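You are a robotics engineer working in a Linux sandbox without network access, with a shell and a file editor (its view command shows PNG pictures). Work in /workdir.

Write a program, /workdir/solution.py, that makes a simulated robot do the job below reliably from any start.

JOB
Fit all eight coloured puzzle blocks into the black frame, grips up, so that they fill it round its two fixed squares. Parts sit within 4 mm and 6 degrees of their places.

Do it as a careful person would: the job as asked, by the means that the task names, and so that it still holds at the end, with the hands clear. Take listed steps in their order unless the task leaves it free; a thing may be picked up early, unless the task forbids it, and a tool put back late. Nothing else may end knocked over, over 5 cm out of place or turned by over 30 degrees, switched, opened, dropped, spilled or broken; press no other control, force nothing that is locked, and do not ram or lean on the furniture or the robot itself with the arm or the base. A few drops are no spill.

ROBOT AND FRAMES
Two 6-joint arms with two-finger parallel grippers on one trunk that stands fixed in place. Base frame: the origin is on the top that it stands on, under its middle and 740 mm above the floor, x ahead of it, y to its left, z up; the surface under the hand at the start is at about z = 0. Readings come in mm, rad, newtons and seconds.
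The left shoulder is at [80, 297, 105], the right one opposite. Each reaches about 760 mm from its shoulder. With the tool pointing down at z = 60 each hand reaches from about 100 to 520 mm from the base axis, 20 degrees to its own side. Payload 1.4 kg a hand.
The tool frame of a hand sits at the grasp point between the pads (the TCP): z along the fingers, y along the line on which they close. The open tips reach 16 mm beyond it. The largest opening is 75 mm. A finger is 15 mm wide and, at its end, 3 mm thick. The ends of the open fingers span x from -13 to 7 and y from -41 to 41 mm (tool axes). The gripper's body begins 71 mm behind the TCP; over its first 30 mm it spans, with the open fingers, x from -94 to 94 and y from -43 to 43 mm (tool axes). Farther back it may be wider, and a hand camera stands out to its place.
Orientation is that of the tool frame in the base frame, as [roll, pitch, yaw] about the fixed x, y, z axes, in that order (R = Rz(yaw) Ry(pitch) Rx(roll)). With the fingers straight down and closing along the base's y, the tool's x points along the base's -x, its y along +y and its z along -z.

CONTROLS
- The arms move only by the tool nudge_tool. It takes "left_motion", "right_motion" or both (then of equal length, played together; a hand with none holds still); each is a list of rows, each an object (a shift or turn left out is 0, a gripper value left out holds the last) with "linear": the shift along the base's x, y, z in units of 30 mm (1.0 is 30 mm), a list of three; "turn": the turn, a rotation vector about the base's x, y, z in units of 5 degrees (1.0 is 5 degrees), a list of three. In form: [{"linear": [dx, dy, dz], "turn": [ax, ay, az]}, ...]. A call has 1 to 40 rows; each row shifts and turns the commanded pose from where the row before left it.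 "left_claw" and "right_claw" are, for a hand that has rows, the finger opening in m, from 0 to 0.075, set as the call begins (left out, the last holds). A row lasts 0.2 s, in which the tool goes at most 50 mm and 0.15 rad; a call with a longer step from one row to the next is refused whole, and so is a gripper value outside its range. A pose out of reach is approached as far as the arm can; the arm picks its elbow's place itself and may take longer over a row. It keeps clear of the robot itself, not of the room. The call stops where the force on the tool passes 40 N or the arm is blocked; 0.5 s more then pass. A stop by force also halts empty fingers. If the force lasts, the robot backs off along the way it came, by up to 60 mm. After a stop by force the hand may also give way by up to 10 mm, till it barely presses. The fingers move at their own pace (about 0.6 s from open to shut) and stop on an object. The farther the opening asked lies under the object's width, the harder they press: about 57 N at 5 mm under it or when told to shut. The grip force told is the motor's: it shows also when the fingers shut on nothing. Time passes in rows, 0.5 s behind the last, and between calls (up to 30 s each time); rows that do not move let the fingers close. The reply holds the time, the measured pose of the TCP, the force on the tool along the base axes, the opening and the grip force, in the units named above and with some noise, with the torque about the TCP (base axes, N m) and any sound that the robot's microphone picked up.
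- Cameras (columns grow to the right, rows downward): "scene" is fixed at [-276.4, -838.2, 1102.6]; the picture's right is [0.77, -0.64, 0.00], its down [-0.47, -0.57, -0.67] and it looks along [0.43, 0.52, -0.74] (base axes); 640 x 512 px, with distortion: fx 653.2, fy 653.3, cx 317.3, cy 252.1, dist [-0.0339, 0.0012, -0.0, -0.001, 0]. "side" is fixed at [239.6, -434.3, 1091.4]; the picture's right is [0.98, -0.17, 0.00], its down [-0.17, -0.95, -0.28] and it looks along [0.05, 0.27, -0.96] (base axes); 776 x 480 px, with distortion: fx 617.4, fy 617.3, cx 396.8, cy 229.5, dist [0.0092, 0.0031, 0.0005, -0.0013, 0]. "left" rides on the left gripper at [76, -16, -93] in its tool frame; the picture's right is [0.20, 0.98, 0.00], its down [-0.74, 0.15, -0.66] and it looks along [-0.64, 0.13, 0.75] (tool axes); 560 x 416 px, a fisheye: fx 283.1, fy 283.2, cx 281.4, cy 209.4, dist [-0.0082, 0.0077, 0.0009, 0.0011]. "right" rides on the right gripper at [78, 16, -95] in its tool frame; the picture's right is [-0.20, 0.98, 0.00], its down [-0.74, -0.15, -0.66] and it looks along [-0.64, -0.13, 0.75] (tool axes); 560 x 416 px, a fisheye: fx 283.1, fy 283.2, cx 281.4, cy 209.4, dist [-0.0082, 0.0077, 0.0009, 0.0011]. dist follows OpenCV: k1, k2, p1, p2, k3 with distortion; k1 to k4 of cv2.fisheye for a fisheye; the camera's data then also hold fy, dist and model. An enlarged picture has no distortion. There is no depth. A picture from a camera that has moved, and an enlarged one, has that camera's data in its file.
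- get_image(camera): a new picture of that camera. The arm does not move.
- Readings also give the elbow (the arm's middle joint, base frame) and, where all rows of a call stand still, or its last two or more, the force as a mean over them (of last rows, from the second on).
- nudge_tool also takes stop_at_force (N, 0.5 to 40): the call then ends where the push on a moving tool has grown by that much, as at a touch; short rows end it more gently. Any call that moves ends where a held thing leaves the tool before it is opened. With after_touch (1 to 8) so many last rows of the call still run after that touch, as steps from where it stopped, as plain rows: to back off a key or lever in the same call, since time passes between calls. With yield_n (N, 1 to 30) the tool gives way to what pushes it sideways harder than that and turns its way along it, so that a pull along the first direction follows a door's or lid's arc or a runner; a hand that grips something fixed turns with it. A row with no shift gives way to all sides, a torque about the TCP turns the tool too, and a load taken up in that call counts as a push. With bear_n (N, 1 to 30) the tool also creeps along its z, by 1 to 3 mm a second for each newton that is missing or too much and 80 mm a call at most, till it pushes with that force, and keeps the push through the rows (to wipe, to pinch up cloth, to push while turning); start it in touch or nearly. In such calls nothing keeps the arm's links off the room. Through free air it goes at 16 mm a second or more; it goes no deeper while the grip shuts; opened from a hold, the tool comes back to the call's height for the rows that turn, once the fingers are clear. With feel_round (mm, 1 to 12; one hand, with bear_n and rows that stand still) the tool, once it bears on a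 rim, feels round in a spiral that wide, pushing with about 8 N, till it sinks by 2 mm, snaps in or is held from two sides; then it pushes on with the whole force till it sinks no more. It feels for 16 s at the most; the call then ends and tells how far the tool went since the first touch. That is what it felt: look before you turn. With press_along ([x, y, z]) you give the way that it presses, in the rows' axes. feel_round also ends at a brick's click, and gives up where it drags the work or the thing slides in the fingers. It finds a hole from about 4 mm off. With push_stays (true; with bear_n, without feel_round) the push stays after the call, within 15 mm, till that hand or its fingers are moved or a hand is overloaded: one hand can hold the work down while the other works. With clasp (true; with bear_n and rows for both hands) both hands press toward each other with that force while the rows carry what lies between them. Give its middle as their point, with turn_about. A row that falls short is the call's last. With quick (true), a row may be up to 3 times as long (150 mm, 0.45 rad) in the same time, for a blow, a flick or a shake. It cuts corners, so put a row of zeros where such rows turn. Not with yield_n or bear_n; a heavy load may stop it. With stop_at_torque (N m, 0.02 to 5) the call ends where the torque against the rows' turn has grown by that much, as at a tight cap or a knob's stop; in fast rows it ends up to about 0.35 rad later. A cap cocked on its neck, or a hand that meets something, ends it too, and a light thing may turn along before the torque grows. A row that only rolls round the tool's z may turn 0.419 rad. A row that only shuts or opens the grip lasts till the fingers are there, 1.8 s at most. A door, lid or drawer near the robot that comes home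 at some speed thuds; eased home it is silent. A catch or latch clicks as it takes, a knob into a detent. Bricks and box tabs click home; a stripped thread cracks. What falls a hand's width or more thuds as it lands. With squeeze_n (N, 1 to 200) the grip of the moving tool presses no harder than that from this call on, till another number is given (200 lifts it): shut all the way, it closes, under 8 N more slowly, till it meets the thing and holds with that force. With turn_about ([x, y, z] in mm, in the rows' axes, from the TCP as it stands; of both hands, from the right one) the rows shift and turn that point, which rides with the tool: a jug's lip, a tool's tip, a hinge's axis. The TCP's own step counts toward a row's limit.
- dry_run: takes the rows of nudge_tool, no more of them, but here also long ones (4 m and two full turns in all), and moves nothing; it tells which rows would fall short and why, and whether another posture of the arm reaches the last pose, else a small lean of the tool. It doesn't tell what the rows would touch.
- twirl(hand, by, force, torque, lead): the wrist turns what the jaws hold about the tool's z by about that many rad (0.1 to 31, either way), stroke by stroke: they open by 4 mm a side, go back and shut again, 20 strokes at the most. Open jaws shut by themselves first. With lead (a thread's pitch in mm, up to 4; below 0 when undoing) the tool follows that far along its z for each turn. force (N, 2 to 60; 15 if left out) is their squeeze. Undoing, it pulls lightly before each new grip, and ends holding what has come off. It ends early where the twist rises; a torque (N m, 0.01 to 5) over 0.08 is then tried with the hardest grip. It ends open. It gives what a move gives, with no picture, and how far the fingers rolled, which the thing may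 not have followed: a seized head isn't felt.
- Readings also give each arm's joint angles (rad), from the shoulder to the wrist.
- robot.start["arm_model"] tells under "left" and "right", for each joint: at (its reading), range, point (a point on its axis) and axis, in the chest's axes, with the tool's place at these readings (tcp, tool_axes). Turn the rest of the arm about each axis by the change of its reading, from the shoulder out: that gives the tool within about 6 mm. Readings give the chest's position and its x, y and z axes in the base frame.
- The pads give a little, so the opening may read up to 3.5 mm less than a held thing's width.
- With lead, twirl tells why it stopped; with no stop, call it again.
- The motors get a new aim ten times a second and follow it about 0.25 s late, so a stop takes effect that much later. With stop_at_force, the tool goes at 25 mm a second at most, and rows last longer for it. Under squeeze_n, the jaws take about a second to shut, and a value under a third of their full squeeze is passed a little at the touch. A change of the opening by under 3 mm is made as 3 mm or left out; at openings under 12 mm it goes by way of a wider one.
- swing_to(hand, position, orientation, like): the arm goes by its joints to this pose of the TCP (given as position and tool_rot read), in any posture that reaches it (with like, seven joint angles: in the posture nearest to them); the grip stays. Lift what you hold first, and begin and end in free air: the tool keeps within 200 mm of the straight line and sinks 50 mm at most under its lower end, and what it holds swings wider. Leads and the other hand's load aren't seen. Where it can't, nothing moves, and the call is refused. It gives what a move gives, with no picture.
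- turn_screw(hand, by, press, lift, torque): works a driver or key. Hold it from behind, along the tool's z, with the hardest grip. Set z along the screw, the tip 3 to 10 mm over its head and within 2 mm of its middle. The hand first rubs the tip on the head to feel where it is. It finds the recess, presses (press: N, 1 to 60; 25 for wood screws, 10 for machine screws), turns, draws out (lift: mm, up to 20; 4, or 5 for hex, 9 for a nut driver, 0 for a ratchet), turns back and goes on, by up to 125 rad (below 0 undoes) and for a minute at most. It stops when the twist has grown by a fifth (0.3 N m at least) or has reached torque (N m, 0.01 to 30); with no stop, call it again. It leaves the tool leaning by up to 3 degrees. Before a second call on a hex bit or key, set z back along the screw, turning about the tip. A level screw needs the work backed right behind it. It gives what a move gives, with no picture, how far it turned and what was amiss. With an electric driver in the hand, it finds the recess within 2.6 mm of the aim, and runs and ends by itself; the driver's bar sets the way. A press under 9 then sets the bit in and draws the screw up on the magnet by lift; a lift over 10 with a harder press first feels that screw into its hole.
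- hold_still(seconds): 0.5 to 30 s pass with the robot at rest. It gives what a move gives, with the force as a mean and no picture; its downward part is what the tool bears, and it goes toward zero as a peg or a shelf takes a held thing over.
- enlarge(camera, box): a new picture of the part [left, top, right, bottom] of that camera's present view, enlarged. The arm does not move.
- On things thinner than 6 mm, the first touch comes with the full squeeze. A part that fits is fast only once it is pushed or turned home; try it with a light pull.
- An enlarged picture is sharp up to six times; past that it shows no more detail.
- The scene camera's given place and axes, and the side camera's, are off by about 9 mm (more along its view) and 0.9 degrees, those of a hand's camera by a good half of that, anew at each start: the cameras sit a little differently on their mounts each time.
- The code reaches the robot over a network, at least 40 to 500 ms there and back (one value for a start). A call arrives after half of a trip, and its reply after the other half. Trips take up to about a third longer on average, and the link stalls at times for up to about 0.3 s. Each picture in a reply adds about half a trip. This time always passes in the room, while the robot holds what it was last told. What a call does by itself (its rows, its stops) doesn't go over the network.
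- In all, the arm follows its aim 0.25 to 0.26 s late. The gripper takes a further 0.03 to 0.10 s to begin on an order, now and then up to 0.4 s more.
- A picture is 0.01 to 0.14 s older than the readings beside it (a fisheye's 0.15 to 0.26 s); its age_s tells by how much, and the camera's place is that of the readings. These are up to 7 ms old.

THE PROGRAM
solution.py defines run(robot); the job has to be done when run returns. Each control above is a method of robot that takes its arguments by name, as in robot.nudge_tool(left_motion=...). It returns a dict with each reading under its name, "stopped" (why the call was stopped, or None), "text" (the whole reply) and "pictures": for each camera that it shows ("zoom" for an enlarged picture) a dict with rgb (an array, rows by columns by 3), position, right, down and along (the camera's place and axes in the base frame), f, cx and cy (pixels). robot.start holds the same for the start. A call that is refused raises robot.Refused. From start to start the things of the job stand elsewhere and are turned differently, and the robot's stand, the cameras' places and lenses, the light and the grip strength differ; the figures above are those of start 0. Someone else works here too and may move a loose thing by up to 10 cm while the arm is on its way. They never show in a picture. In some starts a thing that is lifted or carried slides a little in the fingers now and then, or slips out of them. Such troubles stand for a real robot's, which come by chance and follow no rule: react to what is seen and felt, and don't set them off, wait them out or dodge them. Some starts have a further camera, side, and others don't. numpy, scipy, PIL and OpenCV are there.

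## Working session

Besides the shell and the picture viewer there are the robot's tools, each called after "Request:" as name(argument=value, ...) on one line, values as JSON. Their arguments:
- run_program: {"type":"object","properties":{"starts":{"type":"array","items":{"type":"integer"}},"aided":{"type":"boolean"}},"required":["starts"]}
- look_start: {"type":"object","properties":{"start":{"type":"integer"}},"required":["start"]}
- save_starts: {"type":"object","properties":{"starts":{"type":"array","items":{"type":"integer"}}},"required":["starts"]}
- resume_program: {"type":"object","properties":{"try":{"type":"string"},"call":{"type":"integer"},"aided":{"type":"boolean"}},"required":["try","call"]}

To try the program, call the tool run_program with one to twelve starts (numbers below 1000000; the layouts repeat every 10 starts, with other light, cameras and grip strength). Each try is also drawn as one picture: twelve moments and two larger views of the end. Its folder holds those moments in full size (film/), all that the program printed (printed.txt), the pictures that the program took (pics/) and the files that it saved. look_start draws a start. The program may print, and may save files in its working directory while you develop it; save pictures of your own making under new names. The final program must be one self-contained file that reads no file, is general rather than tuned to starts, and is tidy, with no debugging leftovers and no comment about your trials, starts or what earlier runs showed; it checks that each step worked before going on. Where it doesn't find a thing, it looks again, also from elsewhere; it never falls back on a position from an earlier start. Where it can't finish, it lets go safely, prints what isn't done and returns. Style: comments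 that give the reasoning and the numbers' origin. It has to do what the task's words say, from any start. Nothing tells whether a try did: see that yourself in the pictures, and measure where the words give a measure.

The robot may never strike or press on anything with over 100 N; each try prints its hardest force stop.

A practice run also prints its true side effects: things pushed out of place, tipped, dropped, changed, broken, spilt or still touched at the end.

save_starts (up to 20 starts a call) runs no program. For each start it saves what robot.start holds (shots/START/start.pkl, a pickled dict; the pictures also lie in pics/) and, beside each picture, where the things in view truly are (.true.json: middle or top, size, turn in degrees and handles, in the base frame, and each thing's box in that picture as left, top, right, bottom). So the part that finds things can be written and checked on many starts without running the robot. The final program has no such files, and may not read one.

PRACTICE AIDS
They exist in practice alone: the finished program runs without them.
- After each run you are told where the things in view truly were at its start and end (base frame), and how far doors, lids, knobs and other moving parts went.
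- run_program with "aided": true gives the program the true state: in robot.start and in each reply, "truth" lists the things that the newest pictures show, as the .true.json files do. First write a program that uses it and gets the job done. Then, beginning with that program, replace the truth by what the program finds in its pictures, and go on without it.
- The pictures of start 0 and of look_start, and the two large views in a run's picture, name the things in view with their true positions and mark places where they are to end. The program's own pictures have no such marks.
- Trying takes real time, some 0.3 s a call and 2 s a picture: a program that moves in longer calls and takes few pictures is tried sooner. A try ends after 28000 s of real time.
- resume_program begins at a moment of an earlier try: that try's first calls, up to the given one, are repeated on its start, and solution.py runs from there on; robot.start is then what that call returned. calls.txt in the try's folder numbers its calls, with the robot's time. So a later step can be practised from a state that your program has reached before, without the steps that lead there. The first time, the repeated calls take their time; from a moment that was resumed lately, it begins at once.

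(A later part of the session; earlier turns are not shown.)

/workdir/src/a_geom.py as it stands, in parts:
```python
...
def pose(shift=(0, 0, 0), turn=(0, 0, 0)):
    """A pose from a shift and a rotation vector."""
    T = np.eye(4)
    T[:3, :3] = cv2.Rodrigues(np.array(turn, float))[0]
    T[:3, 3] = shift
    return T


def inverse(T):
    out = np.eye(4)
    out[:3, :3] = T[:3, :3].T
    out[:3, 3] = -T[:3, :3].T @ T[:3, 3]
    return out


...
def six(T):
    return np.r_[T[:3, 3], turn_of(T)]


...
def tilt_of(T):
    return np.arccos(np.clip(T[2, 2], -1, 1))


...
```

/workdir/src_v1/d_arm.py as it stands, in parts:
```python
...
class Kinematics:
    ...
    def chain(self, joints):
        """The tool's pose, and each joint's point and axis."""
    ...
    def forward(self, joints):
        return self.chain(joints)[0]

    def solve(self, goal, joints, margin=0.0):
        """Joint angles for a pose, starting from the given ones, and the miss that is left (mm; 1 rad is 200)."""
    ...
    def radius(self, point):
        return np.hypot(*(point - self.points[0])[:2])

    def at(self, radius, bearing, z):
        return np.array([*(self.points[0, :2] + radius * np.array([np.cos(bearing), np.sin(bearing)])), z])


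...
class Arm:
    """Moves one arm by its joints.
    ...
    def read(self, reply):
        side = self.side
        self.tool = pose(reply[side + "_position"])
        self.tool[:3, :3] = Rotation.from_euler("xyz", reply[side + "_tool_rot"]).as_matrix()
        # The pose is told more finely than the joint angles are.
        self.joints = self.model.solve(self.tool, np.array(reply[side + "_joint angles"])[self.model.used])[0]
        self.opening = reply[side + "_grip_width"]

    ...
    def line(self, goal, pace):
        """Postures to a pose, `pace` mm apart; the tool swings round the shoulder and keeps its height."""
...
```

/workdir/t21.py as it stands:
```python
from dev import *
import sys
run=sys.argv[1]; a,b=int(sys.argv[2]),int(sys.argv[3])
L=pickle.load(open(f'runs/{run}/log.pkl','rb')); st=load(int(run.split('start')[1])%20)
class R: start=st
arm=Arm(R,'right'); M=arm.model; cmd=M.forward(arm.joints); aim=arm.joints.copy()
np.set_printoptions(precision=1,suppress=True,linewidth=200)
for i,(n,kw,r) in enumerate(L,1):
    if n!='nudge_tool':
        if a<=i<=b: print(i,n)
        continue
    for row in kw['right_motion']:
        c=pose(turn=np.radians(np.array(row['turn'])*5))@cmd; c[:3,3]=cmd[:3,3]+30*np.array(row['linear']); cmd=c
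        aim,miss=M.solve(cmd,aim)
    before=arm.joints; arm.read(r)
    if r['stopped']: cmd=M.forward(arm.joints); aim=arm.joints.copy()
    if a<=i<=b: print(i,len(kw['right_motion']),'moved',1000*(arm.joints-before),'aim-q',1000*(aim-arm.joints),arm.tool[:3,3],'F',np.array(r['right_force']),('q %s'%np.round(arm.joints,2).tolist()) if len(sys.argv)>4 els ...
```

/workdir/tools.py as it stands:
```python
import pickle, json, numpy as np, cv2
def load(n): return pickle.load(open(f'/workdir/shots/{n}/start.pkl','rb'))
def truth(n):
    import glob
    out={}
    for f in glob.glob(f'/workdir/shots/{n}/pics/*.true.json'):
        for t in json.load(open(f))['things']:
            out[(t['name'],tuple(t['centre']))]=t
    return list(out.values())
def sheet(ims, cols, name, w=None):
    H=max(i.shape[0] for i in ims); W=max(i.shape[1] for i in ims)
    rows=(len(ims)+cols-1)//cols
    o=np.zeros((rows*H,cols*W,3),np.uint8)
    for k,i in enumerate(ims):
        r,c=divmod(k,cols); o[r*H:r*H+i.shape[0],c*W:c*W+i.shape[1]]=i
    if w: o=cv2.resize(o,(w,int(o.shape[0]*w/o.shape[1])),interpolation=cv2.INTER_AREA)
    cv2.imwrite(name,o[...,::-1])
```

View /workdir/view/s.png

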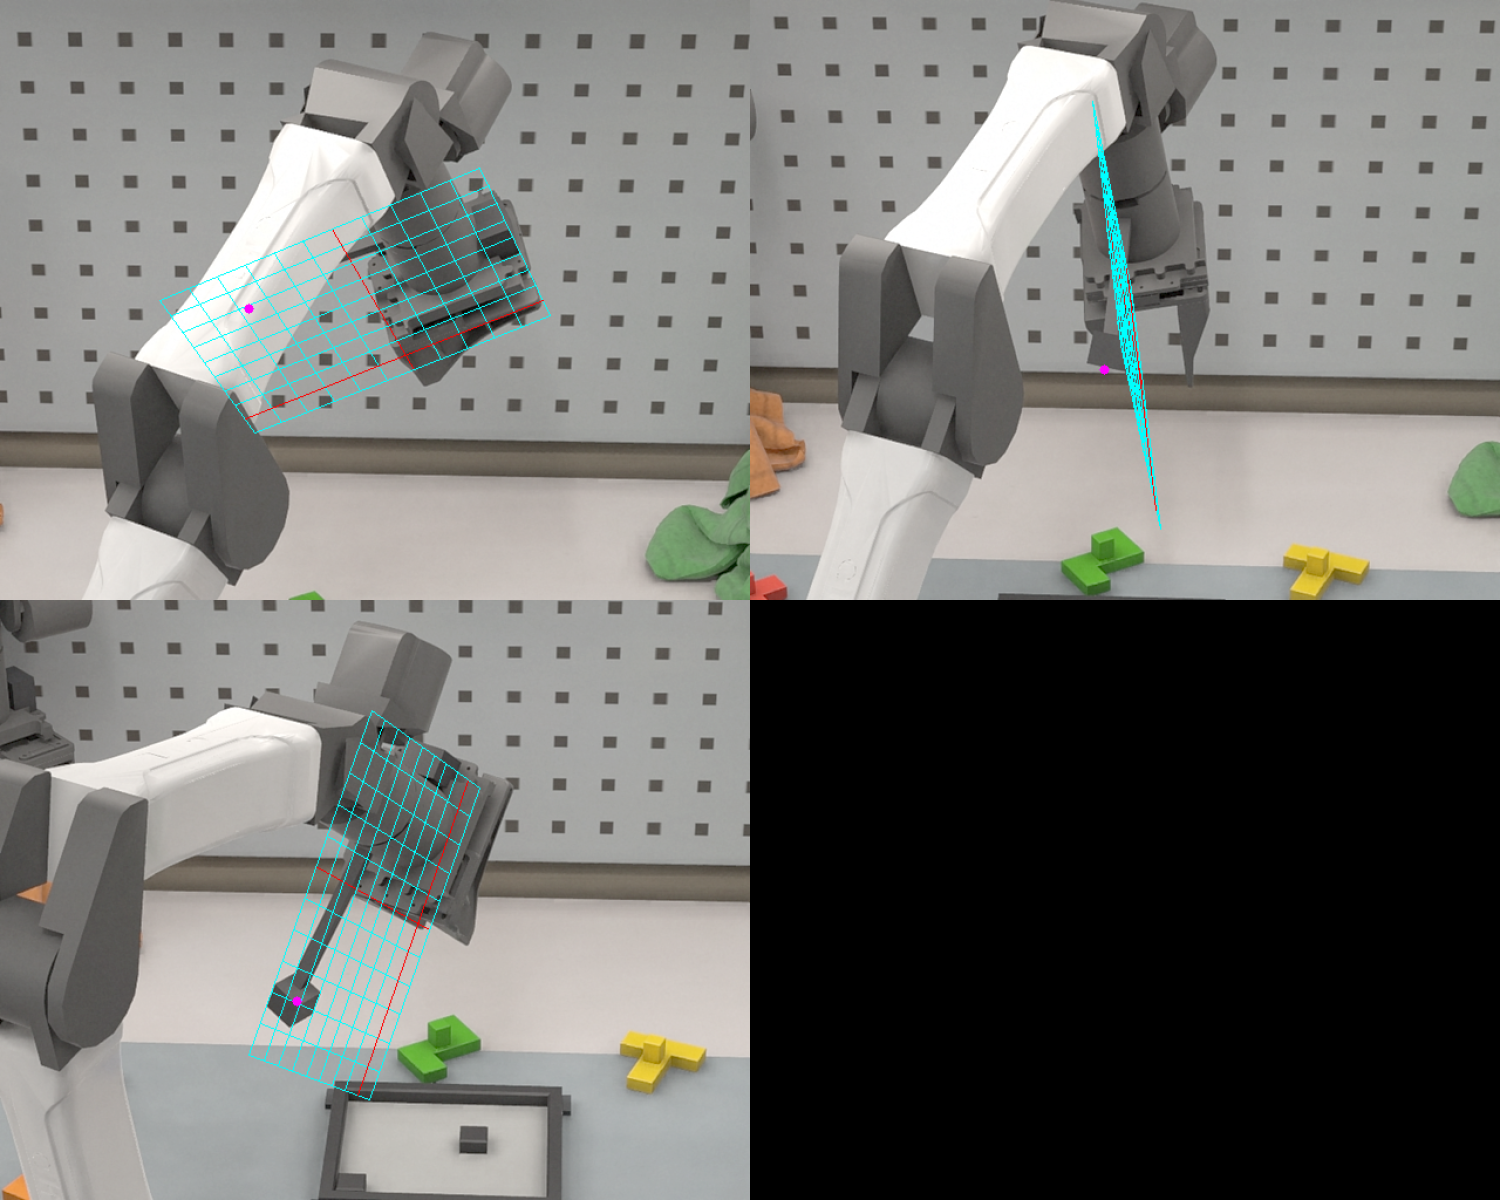

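```bash
cd /workdir && grep -n -A14 "BLOCK teal" runs/009_start1/printed.txt | cut -c1-170 | head -50; echo ======; grep -n -A12 -E "BLOCK (teal|blue)" runs/009_start4/printed.txt | cut -c1-170 | head -70
```

```text
405:BLOCK teal [ 699.66 -409.77   18.71    0.03   -0.04   -2.18] False
406-   [180] close tea 0.94/196
407-take 35 [ 12.02 -10.41 -17.05  -2.21   0.84   0.43]
408-   [181] close tea 0.72/132
409-take 0 [ 42.96 -22.22 -11.99  -2.68 -15.35  -8.66]
410-STOPPED 853 stopped in row 17 (right hand): the arm was blocked (hand on something outside); the commanded pose is now the measured one
411-Setback with the teal block: stopped in row 17 (right hand): the arm was blocked (hand on something outside); the commanded pose is now the measured one
412-   [182] inspect 0.69 fra 0.69/233
413-   [183] close fra 0.76/338
414-   [184] inspect 0.94 tea 0.94/190
415-   [185] close tea 0.86/234
416:BLOCK teal [ 703.86 -417.84   11.18   -0.14    0.34   -2.33] False
417-Setback with the teal block: it is out of reach
418-   [186] inspect 0.70 fra 0.70/235
419-   [187] close fra 0.76/336
420-   [188] inspect 0.94 tea 0.94/190
421-   [189] close tea 0.85/233
422:BLOCK teal [ 703.57 -416.41   11.2    -0.14    0.35   -2.33] False
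423-Setback with the teal block: it is out of reach
424-   [190] inspect 0.67 fra 0.67/239
425-   [191] close fra 0.75/349
426-   [192] inspect 0.94 tea 0.94/190
427-   [193] close tea 0.85/233
428:BLOCK teal [ 704.96 -417.     12.43   -0.14    0.34   -2.33] False
429-Setback with the teal block: it is out of reach
430-   [194] inspect 0.65 fra 0.65/237
431-   [195] close fra 0.69/413
432-   [196] inspect 0.95 tea 0.95/190
433-   [197] close tea 0.86/233
434:BLOCK teal [ 702.88 -417.23    6.8    -0.15    0.35   -2.33] False
435-Setback with the teal block: it is out of reach
436-   [198] inspect 0.65 fra 0.65/236
437-   [199] close fra 0.71/421
438-   [200] inspect 0.95 tea 0.95/190
439-   [201] close tea 0.88/231
440:BLOCK teal [ 701.76 -417.02    9.61   -0.15    0.35   -2.32] False
441-Setback with the teal block: it is out of reach
442-   [202] inspect 0.63 fra 0.63/238
443-   [203] close fra 0.73/382
444-   [204] inspect 0.98 yel 0.98/160
445-   [205] close yel 0.95/186
446-BLOCK yellow [ 474.95 -331.83    7.85   -0.02   -0.03    1.62] True
447-   [206] close yel 0.91/187
448-take 35 [ 6.65 -0.99 -1.34  0.24  0.71  0.51]
449-   [207] close yel 0.92/195
450-take 0 [  1.62 -13.87 -15.87   3.46   1.22  -0.26]
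451-   [208] close yel 0.87/195
452-take 0 [  1.57 -13.81 -15.73   3.47   1.3   -0.4 ]
453-   [209] close yel 0.88/194
454-take 0 [  1.56 -13.72 -15.59   3.51   1.37  -0.29]
======
286:BLOCK blue [ 593.08 -448.19    0.68    0.04    0.03   -0.13] False
287-   [128] close blu 0.78/181
288-take 35 [ 4.91  3.52  4.02  0.39 -0.72 -0.37]
289-   [129] close blu 0.71/180
290-take 0 [ 7.75 -1.18  0.05  0.11  0.54  0.41]
291-   [130] close blu 0.70/184
292-take 0 [ 7.67 -1.09  0.27  0.4   1.02  0.35]
293-   [131] close blu 0.71/184
294-take 0 [ 7.86 -0.96  0.11  0.44  1.17  0.21]
295-Setback with the blue block: the fingers do not get to its grip
296-   [132] inspect 0.70 fra 0.70/238
297-   [133] close fra 0.74/333
298-   [134] inspect 0.98 blu 0.98/114
--
300:BLOCK blue [ 594.21 -450.97    1.5     0.03    0.03   -0.13] False
301-   [136] close blu 0.78/168
302-take 35 [12.87  1.84  5.23 -0.11  1.89  0.14]
303-   [137] close blu 0.71/163
304-take 0 [32.93  3.29 -0.05 -0.86  6.31  0.46]
305-   [138] close blu 0.73/164
306-take 0 [32.78  3.35  0.19 -0.58  6.56  0.54]
307-   [139] close blu 0.71/165
308-take 0 [32.88  3.33  0.26 -0.56  5.88  0.53]
309-Setback with the blue block: the fingers do not get to its grip
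310-   [140] inspect 0.74 fra 0.76/243
311-   [141] close fra 0.72/344
312-   [142] inspect 0.92 blu 0.92/153
--
314:BLOCK blue [ 580.69 -460.33   -6.14    0.02    0.05   -0.14] False
315-   [144] close blu 0.00/0
316-Setback with the blue block: it is no longer where it was
317-   [145] inspect 0.58 fra 0.58/194
318-   [146] close fra 0.72/381
319-   [147] inspect 0.89 tea 0.89/190
320-   [148] close tea 0.85/234
321:BLOCK teal [ 725.73 -358.89   -3.76   -0.03    0.06   -2.85] False
322-STOPPED 585 stopped in row 8 (right hand): the force on the tool passed its limit at 40 N (the readings are from after the stop); the commanded pose is now the measur
323-Setback with the teal block: stopped in row 8 (right hand): the force on the tool passed its limit at 40 N (the readings are from after the stop); the commanded pose 
324-STOPPED 587 stopped in row 3 (right hand): the force on the tool passed its limit at 40 N (the readings are from after the stop); the commanded pose is now the measur
325-   [149] inspect 0.74 fra 0.74/286
326-   [150] close fra 0.69/400
327-   [151] inspect 0.00 
328-   [152] inspect 0.00 
329-   [153] inspect 0.00 
330-   [154] inspect 0.00 
331-Setback with the teal block: row 8 steps farther than a row can; nothing moved
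332-   [155] inspect 0.73 fra 0.75/255
333-   [156] close fra 0.80/468
--
340:BLOCK teal [ 696.2  -360.78    0.16   -0.11    0.08   -2.92] False
341-STOPPED 634 stopped in row 8 (right hand): the force on the tool passed its limit at 40 N (the readings are from after the stop); the commanded pose is now the measur
342-Setback with the teal block: stopped in row 8 (right hand): the force on the tool passed its limit at 40 N (the readings are from after the stop); the commanded pose 
343-STOPPED 636 stopped in row 15 (right hand): the arm was blocked (hand on something outside); the commanded pose is now the measured one
344-   [163] inspect 0.00 
345-   [164] inspect 0.70 fra 0.73/245
346-   [165] close fra 0.86/514
347-   [166] inspect 1.00 tea 1.00/157
348-   [167] close tea 0.92/167
349:BLOCK teal [ 733.67 -363.73    3.97   -0.02    0.05   -2.86] False
350-   [168] close tea 0.78/114
351-take 35 [  8.21 -61.08  38.63   6.66  -1.38  -2.81]
352-   [169] close tea 0.00/0
353-Setback with the teal block: it is no longer where it was
354-   [170] inspect 0.00 
355-   [171] inspect 0.00 
356-   [172] inspect 0.00 
357-Setback with the teal block: row 1 steps farther than a row can; nothing moved
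358-Setback with the teal block: row 1 steps farther than a row can; nothing moved
359-Setback with the teal block: row 1 steps farther than a row can; nothing moved
360-Setback with the teal block: row 1 steps farther than a row can; nothing moved
```

```bash
cd /workdir && python3 t21.py 009_start1 838 853 q | cut -c1-220; grep -n "enlarge" runs/009_start4/calls.txt | head -0; python3 - <<'E'
import sys; sys.path.insert(0,'/workdir')
from dev import *
L=pickle.load(open('runs/009_start4/log.pkl','rb'))
k=[i for i,(n,kw,r) in enumerate(L,1) if n in('enlarge','get_image')]
print(len(k))
import os
def ov2(run,n):
    tag,d,B,cam=pickle.load(open(f'runs/{run}/ov/{n:03d}.pkl','rb')); return tag,d,B,cam
for run,ns in (('009_start4',(128,129,131,136,137,139)),('009_start1',(179,180,181))):
    for n in ns:
        tag,d,B,cam=ov2(run,n); at=B[0][1]; c=d['pose']
        print(run,n,'cam base',c[:3,3].round(0),'block',at[:3,3].round(0),'tilt',np.degrees(tilt_of(at)).round(1),'cam in block',(inverse(at)@c)[:3,3].round(0))
ims=[cv2.imread(f'runs/009_start4/ov/{n:03d}.jpg')[...,::-1] for n in (128,129,137,139)]+[cv2.imread(f'runs/009_start1/ov/{n:03d}.jpg')[...,::-1] for n in (180,181)]
sheet(ims,3,'view/s.png',1400)
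E
```

```text
838 15 moved [  9.3  15.4 -17.6  23.   11.4  -4.4] aim-q [ -21.2  121.9 -242.8   14.   123.8 -136.5] [ 644.5 -391.8   80.6] F [-5.1  0.5 -1.1] q [-0.1, 0.8, 1.03, 0.57, 1.88, 0.39] 
839 14 moved [13.7 12.4 -7.5  8.1 13.6  0.6] aim-q [ -24.5  119.9 -243.3   16.3  120.6 -138.7] [ 644.8 -385.9   75.7] F [-5.   0.4 -1.2] q [-0.08, 0.81, 1.03, 0.58, 1.89, 0.39] 
840 14 moved [ 4.4  5.5 -1.8  6.7  7.9 -0.4] aim-q [ -23.8  124.8 -249.6   20.   123.1 -140.2] [ 643.7 -384.5   72.6] F [-4.4 -0.1 -0.3] q [-0.08, 0.82, 1.02, 0.59, 1.9, 0.39] 
841 enlarge
842 13 moved [ 9.1  5.8  1.  27.8 12.9  3.9] aim-q [ -25.1  126.1 -252.7   25.8  124.6 -121.8] [ 637.9 -380.7   66. ] F [-4.7  1.  -1.1] q [-0.07, 0.82, 1.03, 0.62, 1.91, 0.4] 
843 13 moved [ -5.6  14.3 -17.9  20.8   7.7  -0.6] aim-q [ -33.8  122.2 -242.8   15.4  127.3 -140.7] [ 636.1 -385.1   62.4] F [-5.1  0.2 -0.2] q [-0.08, 0.84, 1.01, 0.64, 1.92, 0.4] 
844 13 moved [  7.4  23.9 -32.5  23.1  17.    1.4] aim-q [ -26.2  108.7 -218.3    0.4  120.7 -143.3] [ 637.3 -383.6   58.8] F [-5.1  0.3 -1.4] q [-0.07, 0.86, 0.98, 0.66, 1.94, 0.4] 
845 11 moved [-6.6 -5.7 25.3 -6.7  6.1  0. ] aim-q [ -34.7  124.8 -251.6   15.   120.2 -145.2] [ 632.6 -388.1   53.8] F [-5.1  1.  -0.9] q [-0.08, 0.85, 1.0, 0.65, 1.94, 0.4] 
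846 17 moved [ -29.5  146.5 -183.6   36.8  -67.8  -21.8] aim-q [ -43.2  161.9 -308.2   38.3  102.3 -144. ] [ 655.3 -397.4   30.1] F [-5.3  0.3  2. ] q [-0.1, 1.0, 0.82, 0.69, 1.88, 0.38] 
847 14 moved [17.  -5.7 15.4 -9.1 47.   5.3] aim-q [ -27.   176.9 -331.6   55.4  133.8 -128.9] [ 654.3 -394.5   30.3] F [-6.3  1.   2.2] q [-0.09, 1.0, 0.83, 0.68, 1.92, 0.38] 
848 15 moved [-14.1   7.  -11.9   6.3  17.    0. ] aim-q [ -40.9  177.9 -327.7   57.1  122.  -149.6] [ 652.9 -405.6   30.4] F [-4.   2.2  1.6] q [-0.1, 1.0, 0.82, 0.69, 1.94, 0.38] 
849 14 moved [  7.6  13.7 -27.3  17.6 -15.  -16.2] aim-q [ -20.2  172.3 -308.3   47.5   64.6 -136.4] [ 655.  -399.4   29.9] F [-4.8 -1.2  2.3] q [-0.09, 1.02, 0.79, 0.7, 1.93, 0.36] 
850 13 moved [  4.2  -9.7  22.3 -12.7  26.2  31.1] aim-q [ -23.4  190.  -338.6   68.3  109.5 -121.9] [ 653.8 -399.8   29.8] F [-7.3 -0.3  3. ] q [-0.09, 1.01, 0.82, 0.69, 1.95, 0.4] 
851 enlarge
852 25 moved [ -70.1  -22.3   10.7   55.8 -172.1  156.6] aim-q [ -31.5  222.2 -366.7  355.7  114.4  -82.3] [ 644.5 -406.4   29.3] F [3.  1.  9.8] q [-0.16, 0.98, 0.83, 0.75, 1.78, 0.55] 
853 17 moved [ 11.7   4.1 -15.4   2.7  29.8   7.3] aim-q [0. 0. 0. 0. 0. 0.] [ 647.4 -404.6   32.5] F [-3.7  0.8  4.6] q [-0.15, 0.99, 0.81, 0.75, 1.81, 0.56] 
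187
009_start4 128 cam base [ 468. -419.  121.] block [ 594. -452.    4.] tilt 2.9 cam in block [-134.   20.  111.]
009_start4 129 cam base [ 481. -423.   94.] block [ 598. -451.    5.] tilt 2.9 cam in block [-123.   16.   84.]
009_start4 131 cam base [ 481. -423.   94.] block [ 597. -450.    4.] tilt 3.3 cam in block [-122.   16.   85.]
009_start4 136 cam base [ 466. -421.  124.] block [ 598. -452.    7.] tilt 2.8 cam in block [-138.   18.  112.]
009_start4 137 cam base [ 464. -418.   96.] block [ 597. -451.    4.] tilt 2.9 cam in block [-139.   19.   85.]
009_start4 139 cam base [ 463. -417.   94.] block [ 596. -450.    3.] tilt 3.1 cam in block [-140.   19.   84.]
009_start1 179 cam base [ 474. -362.  200.] block [ 700. -410.   19.] tilt 2.3 cam in block [  89. -205.  190.]
009_start1 180 cam base [ 554. -306.   90.] block [ 693. -407.   15.] tilt 1.3 cam in block [  -3. -170.   79.]
009_start1 181 cam base [ 569. -317.   53.] block [ 699. -414.    8.] tilt 18.0 cam in block [  23. -166.   -7.]
```

View /workdir/view/s.png

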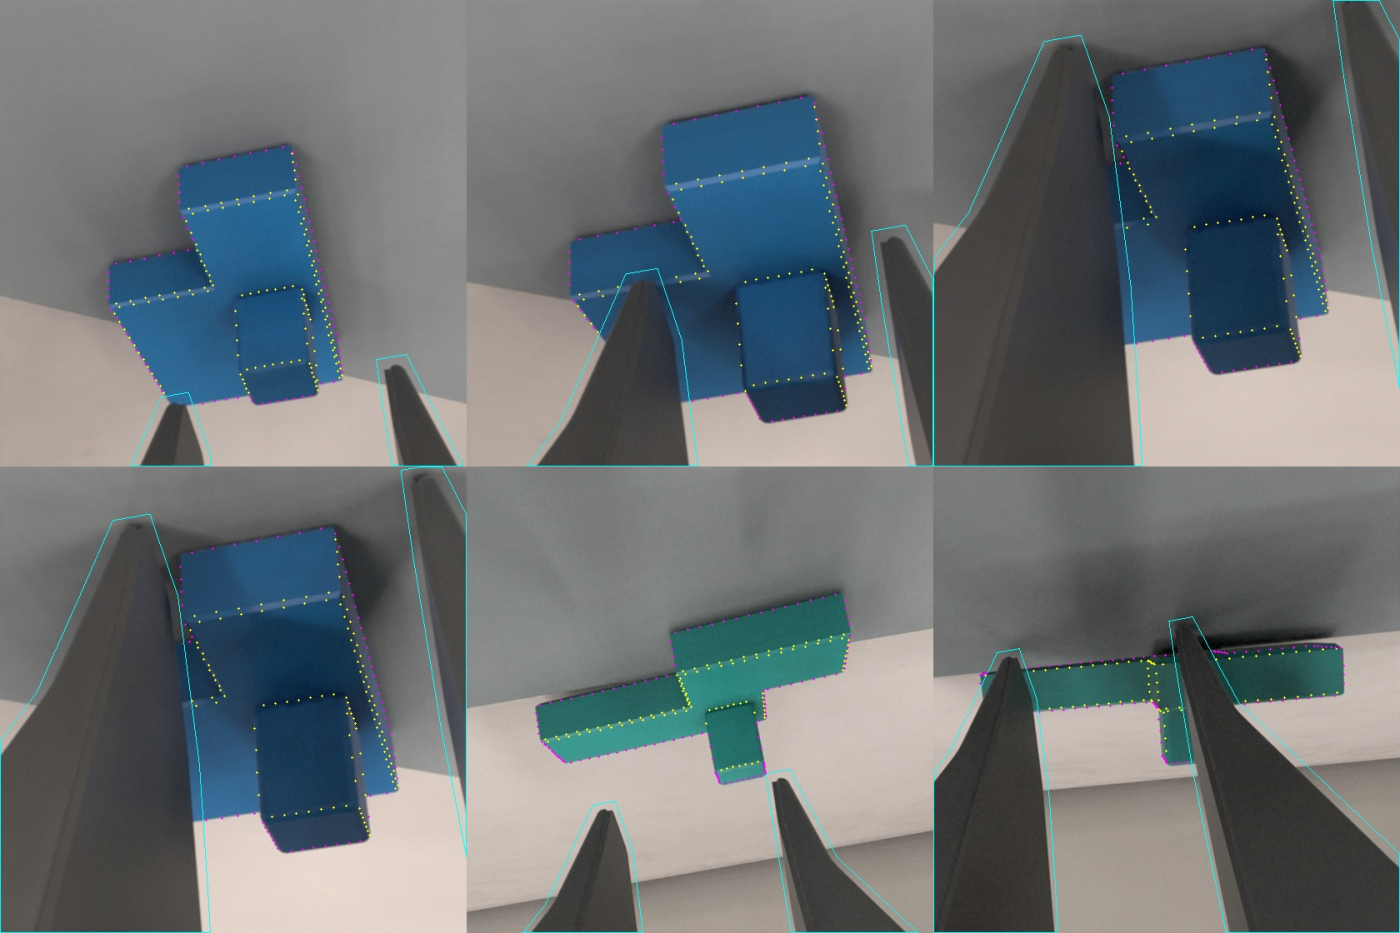

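```bash
cd /workdir && cat > kf.py <<'E'
from dev import *
np.set_printoptions(precision=1,suppress=True,linewidth=200)
B0=np.array([5.5,25,16,15,12,15.5])/1000
def band0(M,q):
    T,p,a=M.chain(q); b=B0.copy(); b[1]*=0.15+0.85*M.radius(p[4])/430; return b
def jac(M,q):
    T,p,a=M.chain(q); return np.r_[np.cross(a,T[:3,3]-p).T,T[:3,:3].T@a.T]
def evaluate(run,mode,stop=10**9,R=np.array([2,5,4,3.5,3,3])/1000,qs=.1,verbose=False,g0=.3):
    L=pickle.load(open(f'/workdir/runs/{run}/log.pkl','rb')); st=load(int(run.split('start')[1])%20)
    class Rb: start=st
    arm=Arm(Rb,'right'); M=arm.model; aim=arm.joints.copy(); f=np.ones(6)
    LOST=np.array([8,8,8,.03,.03,.03])
    P=np.diag(np.r_[LOST,np.full(6,.15)]**2); E=[];
    for i,(n,kw,r) in enumerate(L,1):
        if i>stop: break
        if n!='nudge_tool': continue
        cmd=M.forward(aim); aims=[aim]
        for row in kw['right_motion']:
            c=pose(turn=np.radians(np.array(row['turn'])*5))@cmd; c[:3,3]=cmd[:3,3]+30*np.array(row['linear']); cmd=c
            aim,miss=M.solve(cmd,aim); aims.append(aim)
        aims=np.array(aims); q0=arm.joints; arm.read(r); q=arm.joints
        if r['stopped']: aim=q.copy(); P[:6,:6]=np.diag((LOST/4)**2); P[:6,6:]=0; P[6:,:6]=0; continue
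        if len(aims)==41: continue
        b=band0(M,q)*f; d=q-q0; tail=np.diff(aims[-5:],axis=0)
        way=np.sign(d)*(np.abs(d)>.005)*((tail*np.sign(d)>-1e-4).all(0))*(np.abs(tail.sum(0))>.002)
        nu=np.where(way!=0,q+way*b-aim,np.clip(aim,q-1.2*b,q+1.2*b)-aim)
        contact=arm.tool[2,3]<48 and arm.opening<20
        if contact: continue
        E.append(np.where(way!=0,nu,np.nan))
        if verbose and np.abs(nu).max()>.02: print(i,nu*1000,way)
        if mode=='gain':
            aim=aim+nu-(1-g0)*np.clip(nu,-2.5*R,2.5*R)*(way!=0); f=f*(1-.05*way*np.clip(nu,-2*R,2*R)/b)
        else:
            Ji=np.linalg.inv(jac(M,q)); H=np.c_[Ji,-np.diag(way*b/f)]
            noise=np.diag(np.where((way!=0)|(nu!=0),R,10*b)**2)
            P=P+np.diag(np.r_[qs*np.array([1,1,1,.003,.003,.003]),np.full(6,.005)]**2)
            S=H@P@H.T+noise
            if nu@np.linalg.solve(S,nu)>30: P[:6,:6]+=np.diag(LOST**2); S=H@P@H.T+noise
            K=P@H.T@np.linalg.inv(S); x=K@nu; P=P-K@H@P
            aim=aim+Ji@x[:6]; f=f+x[6:]
    E=np.abs(np.array(E))*1000
    return np.nanmedian(E,0),np.nanpercentile(E,90,0),f
if __name__=='__main__':
  for run,stop in (('009_start3',999),('008_start8',999),('009_start1',830),('009_start4',500)):
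    for mode,kw in (('gain',{}),('gain',{'g0':.15}),('kf',{}),('kf',{'qs':.3})):
        a,b,f=evaluate(run,mode,stop,**kw); print(run,mode,kw,a,b,(f*100).round())
E
python3 kf.py
```

```text
009_start3 gain {} [3.  3.7 4.1 4.7 2.7 3. ] [ 7.  12.6 25.8 15.2  8.   7.3] [116.  97. 107. 100. 107.  85.]
009_start3 gain {'g0': 0.15} [3.2 3.8 4.7 4.2 2.2 3. ] [ 6.4 12.8 24.8 13.3  7.   8.1] [120.  97. 107. 101. 108.  85.]
009_start3 kf {} [2.6 3.9 4.4 3.3 2.2 3.5] [ 6.1 10.5 24.6 13.8  7.4  7.2] [107.  93. 101.  95. 118.  95.]
009_start3 kf {'qs': 0.3} [2.4 3.7 5.1 3.9 1.8 3.2] [ 6.4 10.1 19.8 12.4  8.2  6.3] [102.  96.  97.  94. 114.  91.]
008_start8 gain {} [2.9 3.8 4.8 3.9 3.3 3. ] [ 7.9 11.  13.4 11.3  7.7  7.7] [112. 102. 113.  89. 110.  71.]
008_start8 gain {'g0': 0.15} [2.9 4.2 4.9 3.8 3.4 2.7] [ 7.3 10.8 12.3 10.3  7.8  7.6] [112. 102. 114.  90. 110.  72.]
008_start8 kf {} [2.9 4.2 5.  3.2 2.4 3. ] [ 6.7  9.  13.2 10.   5.2  7.7] [110.  99. 112.  84. 108.  75.]
008_start8 kf {'qs': 0.3} [3.1 4.3 5.3 3.4 2.7 3.4] [ 6.7  9.6 14.1 11.3  5.9  8. ] [106.  99. 110.  84. 107.  75.]
009_start1 gain {} [2.6 5.  5.8 5.4 2.3 2.8] [ 5.7 16.8 27.2 19.2  7.9  8.4] [142. 102. 113. 121.  80.  98.]
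009_start1 gain {'g0': 0.15} [2.7 4.9 5.6 5.4 2.3 2.8] [ 5.8 17.  27.6 19.5  7.7  7.9] [143. 103. 115. 123.  81.  99.]
009_start1 kf {} [2.4 5.3 5.4 4.8 1.9 2.8] [ 6.3 14.  26.6 19.2  5.9  9.6] [138.  96. 101. 111.  80. 101.]
009_start1 kf {'qs': 0.3} [2.4 5.3 6.  4.8 1.9 2.7] [ 5.8 14.3 23.9 18.6  6.6  9.4] [139.  94. 107. 111.  82.  99.]
009_start4 gain {} [3.1 4.7 7.3 5.  3.6 2.9] [ 7.5 15.1 18.6 12.5  7.5  6.7] [ 99.  94.  83. 101.  86.  89.]
009_start4 gain {'g0': 0.15} [2.9 4.5 7.7 5.3 3.2 3.2] [ 7.  16.8 18.9 13.3  7.5  6.4] [ 97.  94.  85. 102.  88.  91.]
009_start4 kf {} [2.4 4.7 7.  5.  2.8 2.9] [ 7.3 13.9 15.9 11.5  5.5  7.1] [84. 92. 87. 98. 87. 93.]
009_start4 kf {'qs': 0.3} [2.2 4.7 7.1 5.8 3.  3.2] [ 7.6 13.6 15.9 11.9  5.9  7. ] [84. 92. 85. 97. 88. 92.]
```

```bash
cd /workdir && python3 - <<'E'
from kf import *
evaluate('009_start3','kf',999,verbose=True)
E
python3 t21.py 009_start3 300 312 q | cut -c1-200
```

```text
185 [  8.    0.   21.3 -15.5   0.   15.3] [-0.  0.  1. -1.  0.  1.]
259 [ 0.   0.  20.3  0.   0.  -4.4] [-0. -0.  1. -0. -0. -1.]
305 [  2.9  13.  -22.1  15.4   5.5   7.2] [-1.  1.  1. -1. -1. -1.]
311 [ 0.   0.  26.3 -3.4  0.   0. ] [ 0.  0.  1.  0. -0.  0.]
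323 [  0.  -17.8  30.2 -17.2   0.    0. ] [ 0.  1. -1.  1. -0. -0.]
326 [ 14.4   7.5 -25.3  32.8   5.3   8.1] [-1. -1.  1.  1.  1.  1.]
378 [  0.1  28.5 -49.2  28.1   5.5  -2.7] [-1.  1. -1.  1. -1. -1.]
379 [  1.8 -15.9  59.2 -31.2   0.2   0. ] [ 1. -1.  1. -1. -0. -0.]
380 [ -2.8   0.  -67.7  46.2   0.    0. ] [-1. -0. -1.  1. -0. -0.]
381 [  3.4  -5.7  56.9 -34.4   0.    0. ] [ 1.  0.  1. -1.  0.  0.]
382 [-4.1  0.  -8.  22.3  0.   0. ] [-1. -0. -0.  1.  0.  0.]
385 [  0.    0.  -43.1   0.    0.    0. ] [-0. -0. -1. -0. -0. -0.]
386 [  0.    0.   34.5 -16.4   0.    0. ] [ 0. -0.  1.  0.  0.  0.]
401 [  0.    2.5 -24.6   1.1   0.    0. ] [ 0.  0. -0.  0.  0.  0.]
417 [  6.9  11.7 -26.4  21.8   8.4  -3.4] [-1.  0.  1. -1. -0.  1.]
300 enlarge
301 40 moved [  739.7   632.  -1146.8   140.1    -0.  -1862.6] aim-q [  4.   13.2   2.1  12.8  11.3 -27.1] [282.8 117.3 151.3] F [-1.9 -2.9 -2. ] q [1.07, 0.72, 0.73, 1.33, 1.57, 0.06] 
302 2 moved [ 19.5   1.1   0.3   7.5  -1.  -53.9] aim-q [  4.6  30.4 -34.9  14.5  12.8 -20.2] [275.7 118.9 150.4] F [-1.5 -4.3 -2.4] q [1.09, 0.72, 0.73, 1.34, 1.57, 0.01] 
303 get_image
304 enlarge
305 13 moved [ -12.8  106.2   88.5 -157.  -199.6 -631.5] aim-q [ -7.   18.1  32.1 -27.  -15.8 -23.3] [289.5 147.8  82.9] F [-0.1  0.5  1. ] q [1.08, 0.83, 0.82, 1.18, 1.37, -0.62] 
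306 3 moved [  0.1  -1.7  16.7 -10.2  -0.   -8.5] aim-q [ -1.6 -25.3  25.8 -21.5  -3.4 -18.2] [289.4 147.1  79.3] F [2.1 3.8 1.1] q [1.08, 0.83, 0.84, 1.17, 1.37, -0.63] 
307 enlarge
308 4 moved [-1.3 -1.4 25.8 -7.6 -2.1 -2. ] aim-q [ -9.1 -37.5  23.7 -19.  -19.7  -1.7] [288.1 143.9  72.9] F [2.1 4.6 1.9] q [1.08, 0.83, 0.86, 1.17, 1.37, -0.63] 
309 4 moved [-4.  -4.7  2.5  8.2 -8.   1.5] aim-q [ -6.4 -40.3   0.8   6.2 -14.   11.6] [287.5 141.5  74.2] F [1.1 2.6 0.3] q [1.08, 0.82, 0.87, 1.18, 1.36, -0.63] 
310 3 moved [  1.  -20.4  -3.2 -14.6   3.3  -0. ] aim-q [ -0.5 -25.  -16.8 -12.5  10.6  -2.7] [289.8 145.6  85.4] F [ 0.6  1.4 -0.3] q [1.08, 0.8, 0.86, 1.16, 1.36, -0.63] 
311 4 moved [ 0.8  3.9  6.7  4.9 -2.   0. ] aim-q [-1.2 22.8 -2.1 15.8 -0.3 -2.8] [287.9 143.6  81.4] F [-1.1 -1.6 -0.4] q [1.08, 0.8, 0.87, 1.17, 1.36, -0.63] 
312 7 moved [  8.7  41.   58.8 -96.1   3.9  17.6] aim-q [ 11.1  28.7  13.  -15.   13.2   9.1] [287.9 152.8  48.2] F [-0.5  0.6  1.8] q [1.09, 0.84, 0.93, 1.07, 1.36, -0.62] 
```

```bash
cd /workdir && python3 t21.py 009_start3 376 390 q | cut -c1-200; python3 t21.py 009_start3 320 330 q | cut -c1-200; python3 - <<'E'
from dev import *
L=pickle.load(open('runs/009_start3/log.pkl','rb')); st=load(3)
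class R: start=st
arm=Arm(R,'right'); M=arm.model
np.set_printoptions(precision=1,suppress=True,linewidth=200)
for i in (1,20,60,100,150,301,305,311,323,378,379,380,381,417):
    r=L[i-1][2]
    if 'right_position' not in r: continue
    arm.read(r); q=np.array(r['right_joint angles'])[M.used]
    print(i,1000*(arm.joints-q),six(inverse(M.forward(q))@arm.tool)*[1,1,1,57,57,57],np.round(q,2).tolist())
E
```

```text
376 get_image
377 enlarge
378 14 moved [ -85.   441.7 -507.2  210.8 -365.  -705.1] aim-q [ -5.8  12.2  10.9  -0.4 -18.3 -18.3] [377.5 146.1  81.4] F [-1.2 -0.5 -1. ] q [0.89, 1.01, 0.52, 1.22, 1.21, -0.71] 
379 4 moved [  5.8 -10.6  77.7 -39.   -4.7  -0.3] aim-q [  3.8 -21.8 -19.6   5.  -17.   -3. ] [371.8 145.3  65.9] F [3.  3.3 1.5] q [0.9, 1.0, 0.6, 1.18, 1.2, -0.71] 
380 5 moved [ -6.3  -1.7 -73.1  48.   -4.4  -1.4] aim-q [ -5.    0.2  11.1 -10.5 -13.5  -1.6] [374.9 144.8  86.2] F [1.2 0.8 0.9] q [0.89, 1.0, 0.53, 1.23, 1.2, -0.71] 
381 4 moved [  5.9   2.2  62.1 -35.1   1.6   1.1] aim-q [  3.3  17.7 -13.4  -3.2  15.6  11.8] [370.9 144.6  68.3] F [0.8 0.4 0.8] q [0.9, 1.0, 0.59, 1.19, 1.2, -0.71] 
382 4 moved [ -6.   -2.  -30.7   8.9   0.1   2.1] aim-q [ -4.1   0.2 -15.5   9.1   1.3  10.5] [375.6 145.3  78.1] F [-0.3  0.7 -0.6] q [0.89, 1.0, 0.56, 1.2, 1.2, -0.7] 
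383 enlarge
384 4 moved [ 1.9 -9.1 44.  -7.6  8.4 -0.6] aim-q [ -1.9 -31.   -0.1  -9.4  13.3  -2.4] [372.4 140.7  69.8] F [4.  3.9 1.6] q [0.89, 0.99, 0.6, 1.2, 1.21, -0.71] 
385 4 moved [ -2.7  -6.2 -22.4  -8.6  -3.6  -1.7] aim-q [ -4.9 -29.4  -5.    6.4 -13.   -0.7] [377.  145.   80.4] F [-1.1 -1.5 -0.5] q [0.89, 0.98, 0.58, 1.19, 1.21, -0.71] 
386 3 moved [ 1.2 -5.4 25.5  1.2  1.3  1.4] aim-q [ -0.2 -25.3  -6.2  13.   15.3  12.4] [373.7 141.7  75.4] F [1.5 3.3 0.4] q [0.89, 0.98, 0.6, 1.19, 1.21, -0.71] 
387 3 moved [ 1.   2.1 -7.8  3.  -0.1  0.1] aim-q [ -1.2  15.7 -21.1  13.2   1.4  13.2] [373.6 142.5  76.5] F [-1.9 -1.8 -0.5] q [0.89, 0.98, 0.6, 1.19, 1.21, -0.71] 
388 7 moved [ 18.5  42.6   3.2 -64.    4.4  27.5] aim-q [  9.5  29.7 -10.6 -20.5  20.3  10. ] [372.6 157.8  56.7] F [-1.6 -2.9 -0.8] q [0.91, 1.02, 0.6, 1.13, 1.21, -0.68] 
389 4 moved [  1.1   5.5   8.5 -18.    4.7  -5.4] aim-q [ 10.4  31.6  -2.4 -10.   18.3 -15.2] [374.4 159.6  52.1] F [0.  0.2 0.1] q [0.91, 1.03, 0.61, 1.11, 1.22, -0.68] 
390 3 moved [ 2.3  0.7  6.3 -1.4 -0.1  6.2] aim-q [  9.4  35.5 -17.5  13.7   3.6   8.8] [372.5 159.6  49.9] F [0.6 0.6 1.5] q [0.92, 1.03, 0.61, 1.11, 1.22, -0.68] 
320 3 moved [-2.2 -2.3 -5.2  7.7  5.  -0.2] aim-q [  3.5 -29.3 -15.9   9.5  15.8  -3.3] [284.4 154.1  47.5] F [ 0.8  1.6 -1.1] q [1.09, 0.84, 0.93, 1.07, 1.37, -0.61] 
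321 enlarge
322 5 moved [-0.1  2.2 -1.2  0.  -1.4  0.6] aim-q [ 2.7 -5.9  2.4 -2.7  3.8 -4.1] [284.3 154.3  46.8] F [2.2 3.6 1.8] q [1.09, 0.85, 0.93, 1.07, 1.37, -0.61] 
323 9 moved [   0.5   43.8 -295.6  244.4   -0.1   -0.7] aim-q [  2.   42.6 -48.5  30.    2.5  -2.8] [283.7 153.7 100.8] F [-2.7 -3.7 -1.7] q [1.09, 0.89, 0.63, 1.31, 1.37, -0.61] 
324 enlarge
325 40 moved [-698.7 -649.4 1018.5  -76.2  396.5 1870.4] aim-q [-10.9 -22.4  20.1   7.9  11.9  21.2] [ 355.  -166.3   95.2] F [2.  0.9 0.6] q [0.4, 0.24, 1.65, 1.24, 1.76, 1.26] 
326 12 moved [-134.1 -206.8  242.7   55.4  111.4  608. ] aim-q [ -9.2 -17.   16.8   8.1  12.1  11.8] [ 325.8 -238.3   93.5] F [ 1.7  1.3 -0.4] q [0.26, 0.03, 1.9, 1.29, 1.87, 1.86] 
327 enlarge
328 6 moved [-13.7  38.1  42.5 -68.7   0.7   2. ] aim-q [ -8.2  13.2  20.5 -22.4  19.2  -5.4] [ 330.5 -241.1   73. ] F [0.4 0.9 0.9] q [0.25, 0.07, 1.94, 1.22, 1.87, 1.87] 
329 3 moved [ -1.2 -29.4   7.3  -5.5   4.9  -3.7] aim-q [ -7.8 -17.5  15.8 -20.3  17.1 -15.8] [ 330.7 -242.2   78.8] F [2.4 1.1 0.9] q [0.25, 0.04, 1.95, 1.22, 1.88, 1.86] 
330 3 moved [ 3.7 16.4 -5.4  0.8  0.7  2.3] aim-q [ -4.5  18.1 -23.   -5.7   3.   -3.5] [ 331.5 -241.1   75.9] F [-1.9 -0.3 -1.7] q [0.25, 0.06, 1.94, 1.22, 1.88, 1.86] 
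1 [ 0.1 -1.7  3.6 -1.6  0.9  0.8] [ 0.4 -0.1  0.2  0.   0.   0. ] [0.01, 0.47, 1.15, 1.48, 1.55, 0.02]
60 [ 0.3 -1.   0.2  0.8  0.6 -1. ] [ 0.2 -0.  -0.2  0.   0.  -0.1] [-0.36, -0.05, 2.08, 1.08, 1.58, -0.09]
301 [ 0.6 -2.   1.6  1.2  1.7  2.1] [ 0.4  0.1 -0.6  0.1  0.   0.1] [1.07, 0.72, 0.73, 1.33, 1.57, 0.06]
305 [ 0.3 -0.8  1.4 -0.3 -0.8  0.8] [-0.   0.4 -0.  -0.1 -0.   0. ] [1.08, 0.83, 0.82, 1.18, 1.37, -0.62]
311 [-0.1  0.9 -0.   1.5  0.4  0.8] [ 0.5  0.2  0.3 -0.1  0.1  0.1] [1.08, 0.8, 0.87, 1.16, 1.36, -0.63]
323 [ 0.9 -4.7  9.3 -5.8  1.1  1.8] [ 0.   0.4  0.1  0.1 -0.   0. ] [1.09, 0.9, 0.62, 1.32, 1.36, -0.62]
378 [-0.8 -1.8  3.6 -1.9  0.6  0.9] [ 0.4 -0.3 -0.2  0.1  0.   0.1] [0.89, 1.01, 0.52, 1.22, 1.21, -0.71]
379 [ 0.  -5.4 12.3 -7.9 -0.1  0.5] [ 0.3  0.2  0.4  0.  -0.   0. ] [0.9, 1.0, 0.59, 1.19, 1.2, -0.71]
380 [-1.2 -1.1  3.2 -0.9 -1.5 -0.9] [ 0.6 -0.1  0.  -0.1 -0.   0. ] [0.89, 1.0, 0.52, 1.23, 1.2, -0.71]
381 [-0.3 -4.9  9.3 -4.9 -1.9 -1.8] [ 0.1  0.3 -0.1 -0.1 -0.1 -0.1] [0.9, 1.0, 0.58, 1.2, 1.2, -0.7]
417 [ 0.4  0.8 -0.9  1.2  0.5  0.4] [ 0.1 -0.1  0.1  0.1 -0.   0. ] [0.9, 0.62, 1.2, 1.28, 1.56, 1.46]
```

```bash
cd /workdir && cat > t22.py <<'E'
from dev import *
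np.set_printoptions(precision=1,suppress=True,linewidth=200)
def data(run,stop=9999):
    L=pickle.load(open(f'runs/{run}/log.pkl','rb')); st=load(int(run.split('start')[1])%20)
    class R: start=st
    arm=Arm(R,'right'); M=arm.model; cmd=M.forward(arm.joints); aim=arm.joints.copy(); out=[]
    for i,(n,kw,r) in enumerate(L,1):
        if n!='nudge_tool' or i>stop: continue
        for row in kw['right_motion']:
            c=pose(turn=np.radians(np.array(row['turn'])*5))@cmd; c[:3,3]=cmd[:3,3]+30*np.array(row['linear']); cmd=c
            aim,miss=M.solve(cmd,aim)
        q0=arm.joints; arm.read(r); q=arm.joints
        T,p,a=M.chain(q); J=np.r_[np.cross(a,T[:3,3]-p).T/1000,a.T]
        tau=J.T@np.r_[r['right_force'],r['right_moment']]
        out.append((i,q-q0,aim-q,tau,q,arm.tool[2,3]<48 and arm.opening<20))
    return out
if __name__=='__main__':
  ims=[]
  for run in ('009_start3','008_start8'):
    D=[d for d in data(run) if not d[5]]; E=np.array([d[2] for d in D]); Tq=np.array([d[3] for d in D]); Mv=np.array([d[1] for d in D])
    for j in range(6):
        k=np.polyfit(E[:,j],Tq[:,j],1); print(run,j,k.round(2),np.corrcoef(E[:,j],Tq[:,j])[0,1].round(2),'res mrad %.1f'%(1000*np.std(Tq[:,j]-np.polyval(k,E[:,j]))/abs(k[0])))
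        im=np.full((300,300,3),255,np.uint8); cv2.line(im,(0,150),(300,150),(0,0,0)); cv2.line(im,(150,0),(150,300),(0,0,0))
        s=130/np.abs(Tq[:,j]).max()
        for e,t,m in zip(E[:,j],Tq[:,j],Mv[:,j]): cv2.circle(im,(int(150+e*3000),int(150-t*s)),2,(255,0,0) if m>.008 else (0,0,255) if m<-.008 else (0,160,0),-1)
        ims.append(im)
  sheet(ims,6,'view/s.png')
  for d in data('009_start3'):
    if 376<d[0]<391: print(d[0],d[1]*1000,d[2]*1000,(d[3]*10))
E
python3 t22.py
```

```text
009_start3 0 [-13.1  -0. ] -0.31 res mrad 15.1
009_start3 1 [5.2 0.1] 0.23 res mrad 69.5
009_start3 2 [-28.6   0. ] -0.68 res mrad 15.2
009_start3 3 [7.2 0. ] 0.22 res mrad 60.9
009_start3 4 [-1.9 -0. ] -0.19 res mrad 52.4
009_start3 5 [-1.1 -0. ] -0.18 res mrad 55.3
008_start8 0 [-10.8  -0. ] -0.27 res mrad 17.8
008_start8 1 [-1.2  0.1] -0.05 res mrad 299.4
008_start8 2 [-26.3   0.1] -0.69 res mrad 14.4
008_start8 3 [3.8 0. ] 0.13 res mrad 93.6
008_start8 4 [-2.6 -0. ] -0.3 res mrad 37.5
008_start8 5 [-1.1 -0. ] -0.18 res mrad 45.7
378 [ -85.   441.7 -507.2  210.8 -365.  -705.1] [ -5.8  12.2  10.9  -0.4 -18.3 -18.3] [ 3.7  5.5  4.9  3.2 -0.5  0.5]
379 [  5.8 -10.6  77.7 -39.   -4.7  -0.3] [  3.8 -21.8 -19.6   5.  -17.   -3. ] [ -3.2  -9.6 -12.6 -11.3   1.   -1.5]
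380 [ -6.3  -1.7 -73.1  48.   -4.4  -1.4] [ -5.    0.2  11.1 -10.5 -13.5  -1.6] [-2.8 -4.8 -4.8 -3.6  0.9 -0.6]
381 [  5.9   2.2  62.1 -35.1   1.6   1.1] [  3.3  17.7 -13.4  -3.2  15.6  11.8] [-2.5 -3.9 -3.3 -1.8  0.6 -0. ]
382 [ -6.   -2.  -30.7   8.9   0.1   2.1] [ -4.1   0.2 -15.5   9.1   1.3  10.5] [ 4.2  2.9  1.  -0.7 -1.4 -0.5]
384 [ 1.9 -9.1 44.  -7.6  8.4 -0.6] [ -1.9 -31.   -0.1  -9.4  13.3  -2.4] [ -5.4 -10.1 -14.6 -13.8   0.9  -1.7]
385 [ -2.7  -6.2 -22.4  -8.6  -3.6  -1.7] [ -4.9 -29.4  -5.    6.4 -13.   -0.7] [0.2 2.7 4.3 4.3 0.5 0.2]
386 [ 1.2 -5.4 25.5  1.2  1.3  1.4] [ -0.2 -25.3  -6.2  13.   15.3  12.4] [ 4.  -3.4 -7.8 -8.8 -1.5 -1.1]
387 [ 1.   2.1 -7.8  3.  -0.1  0.1] [ -1.2  15.7 -21.1  13.2   1.4  13.2] [ 3.3  3.   5.8  6.1 -1.   0.4]
388 [ 18.5  42.6   3.2 -64.    4.4  27.5] [  9.5  29.7 -10.6 -20.5  20.3  10. ] [-1.4  6.2  8.9  8.5  0.4  0.7]
389 [  1.1   5.5   8.5 -18.    4.7  -5.4] [ 10.4  31.6  -2.4 -10.   18.3 -15.2] [ 0.6 -0.9 -0.9 -0.7 -0.4 -0. ]
390 [ 2.3  0.7  6.3 -1.4 -0.1  6.2] [  9.4  35.5 -17.5  13.7   3.6   8.8] [-0.6 -8.6 -6.3 -3.  -0.5 -0.5]
```

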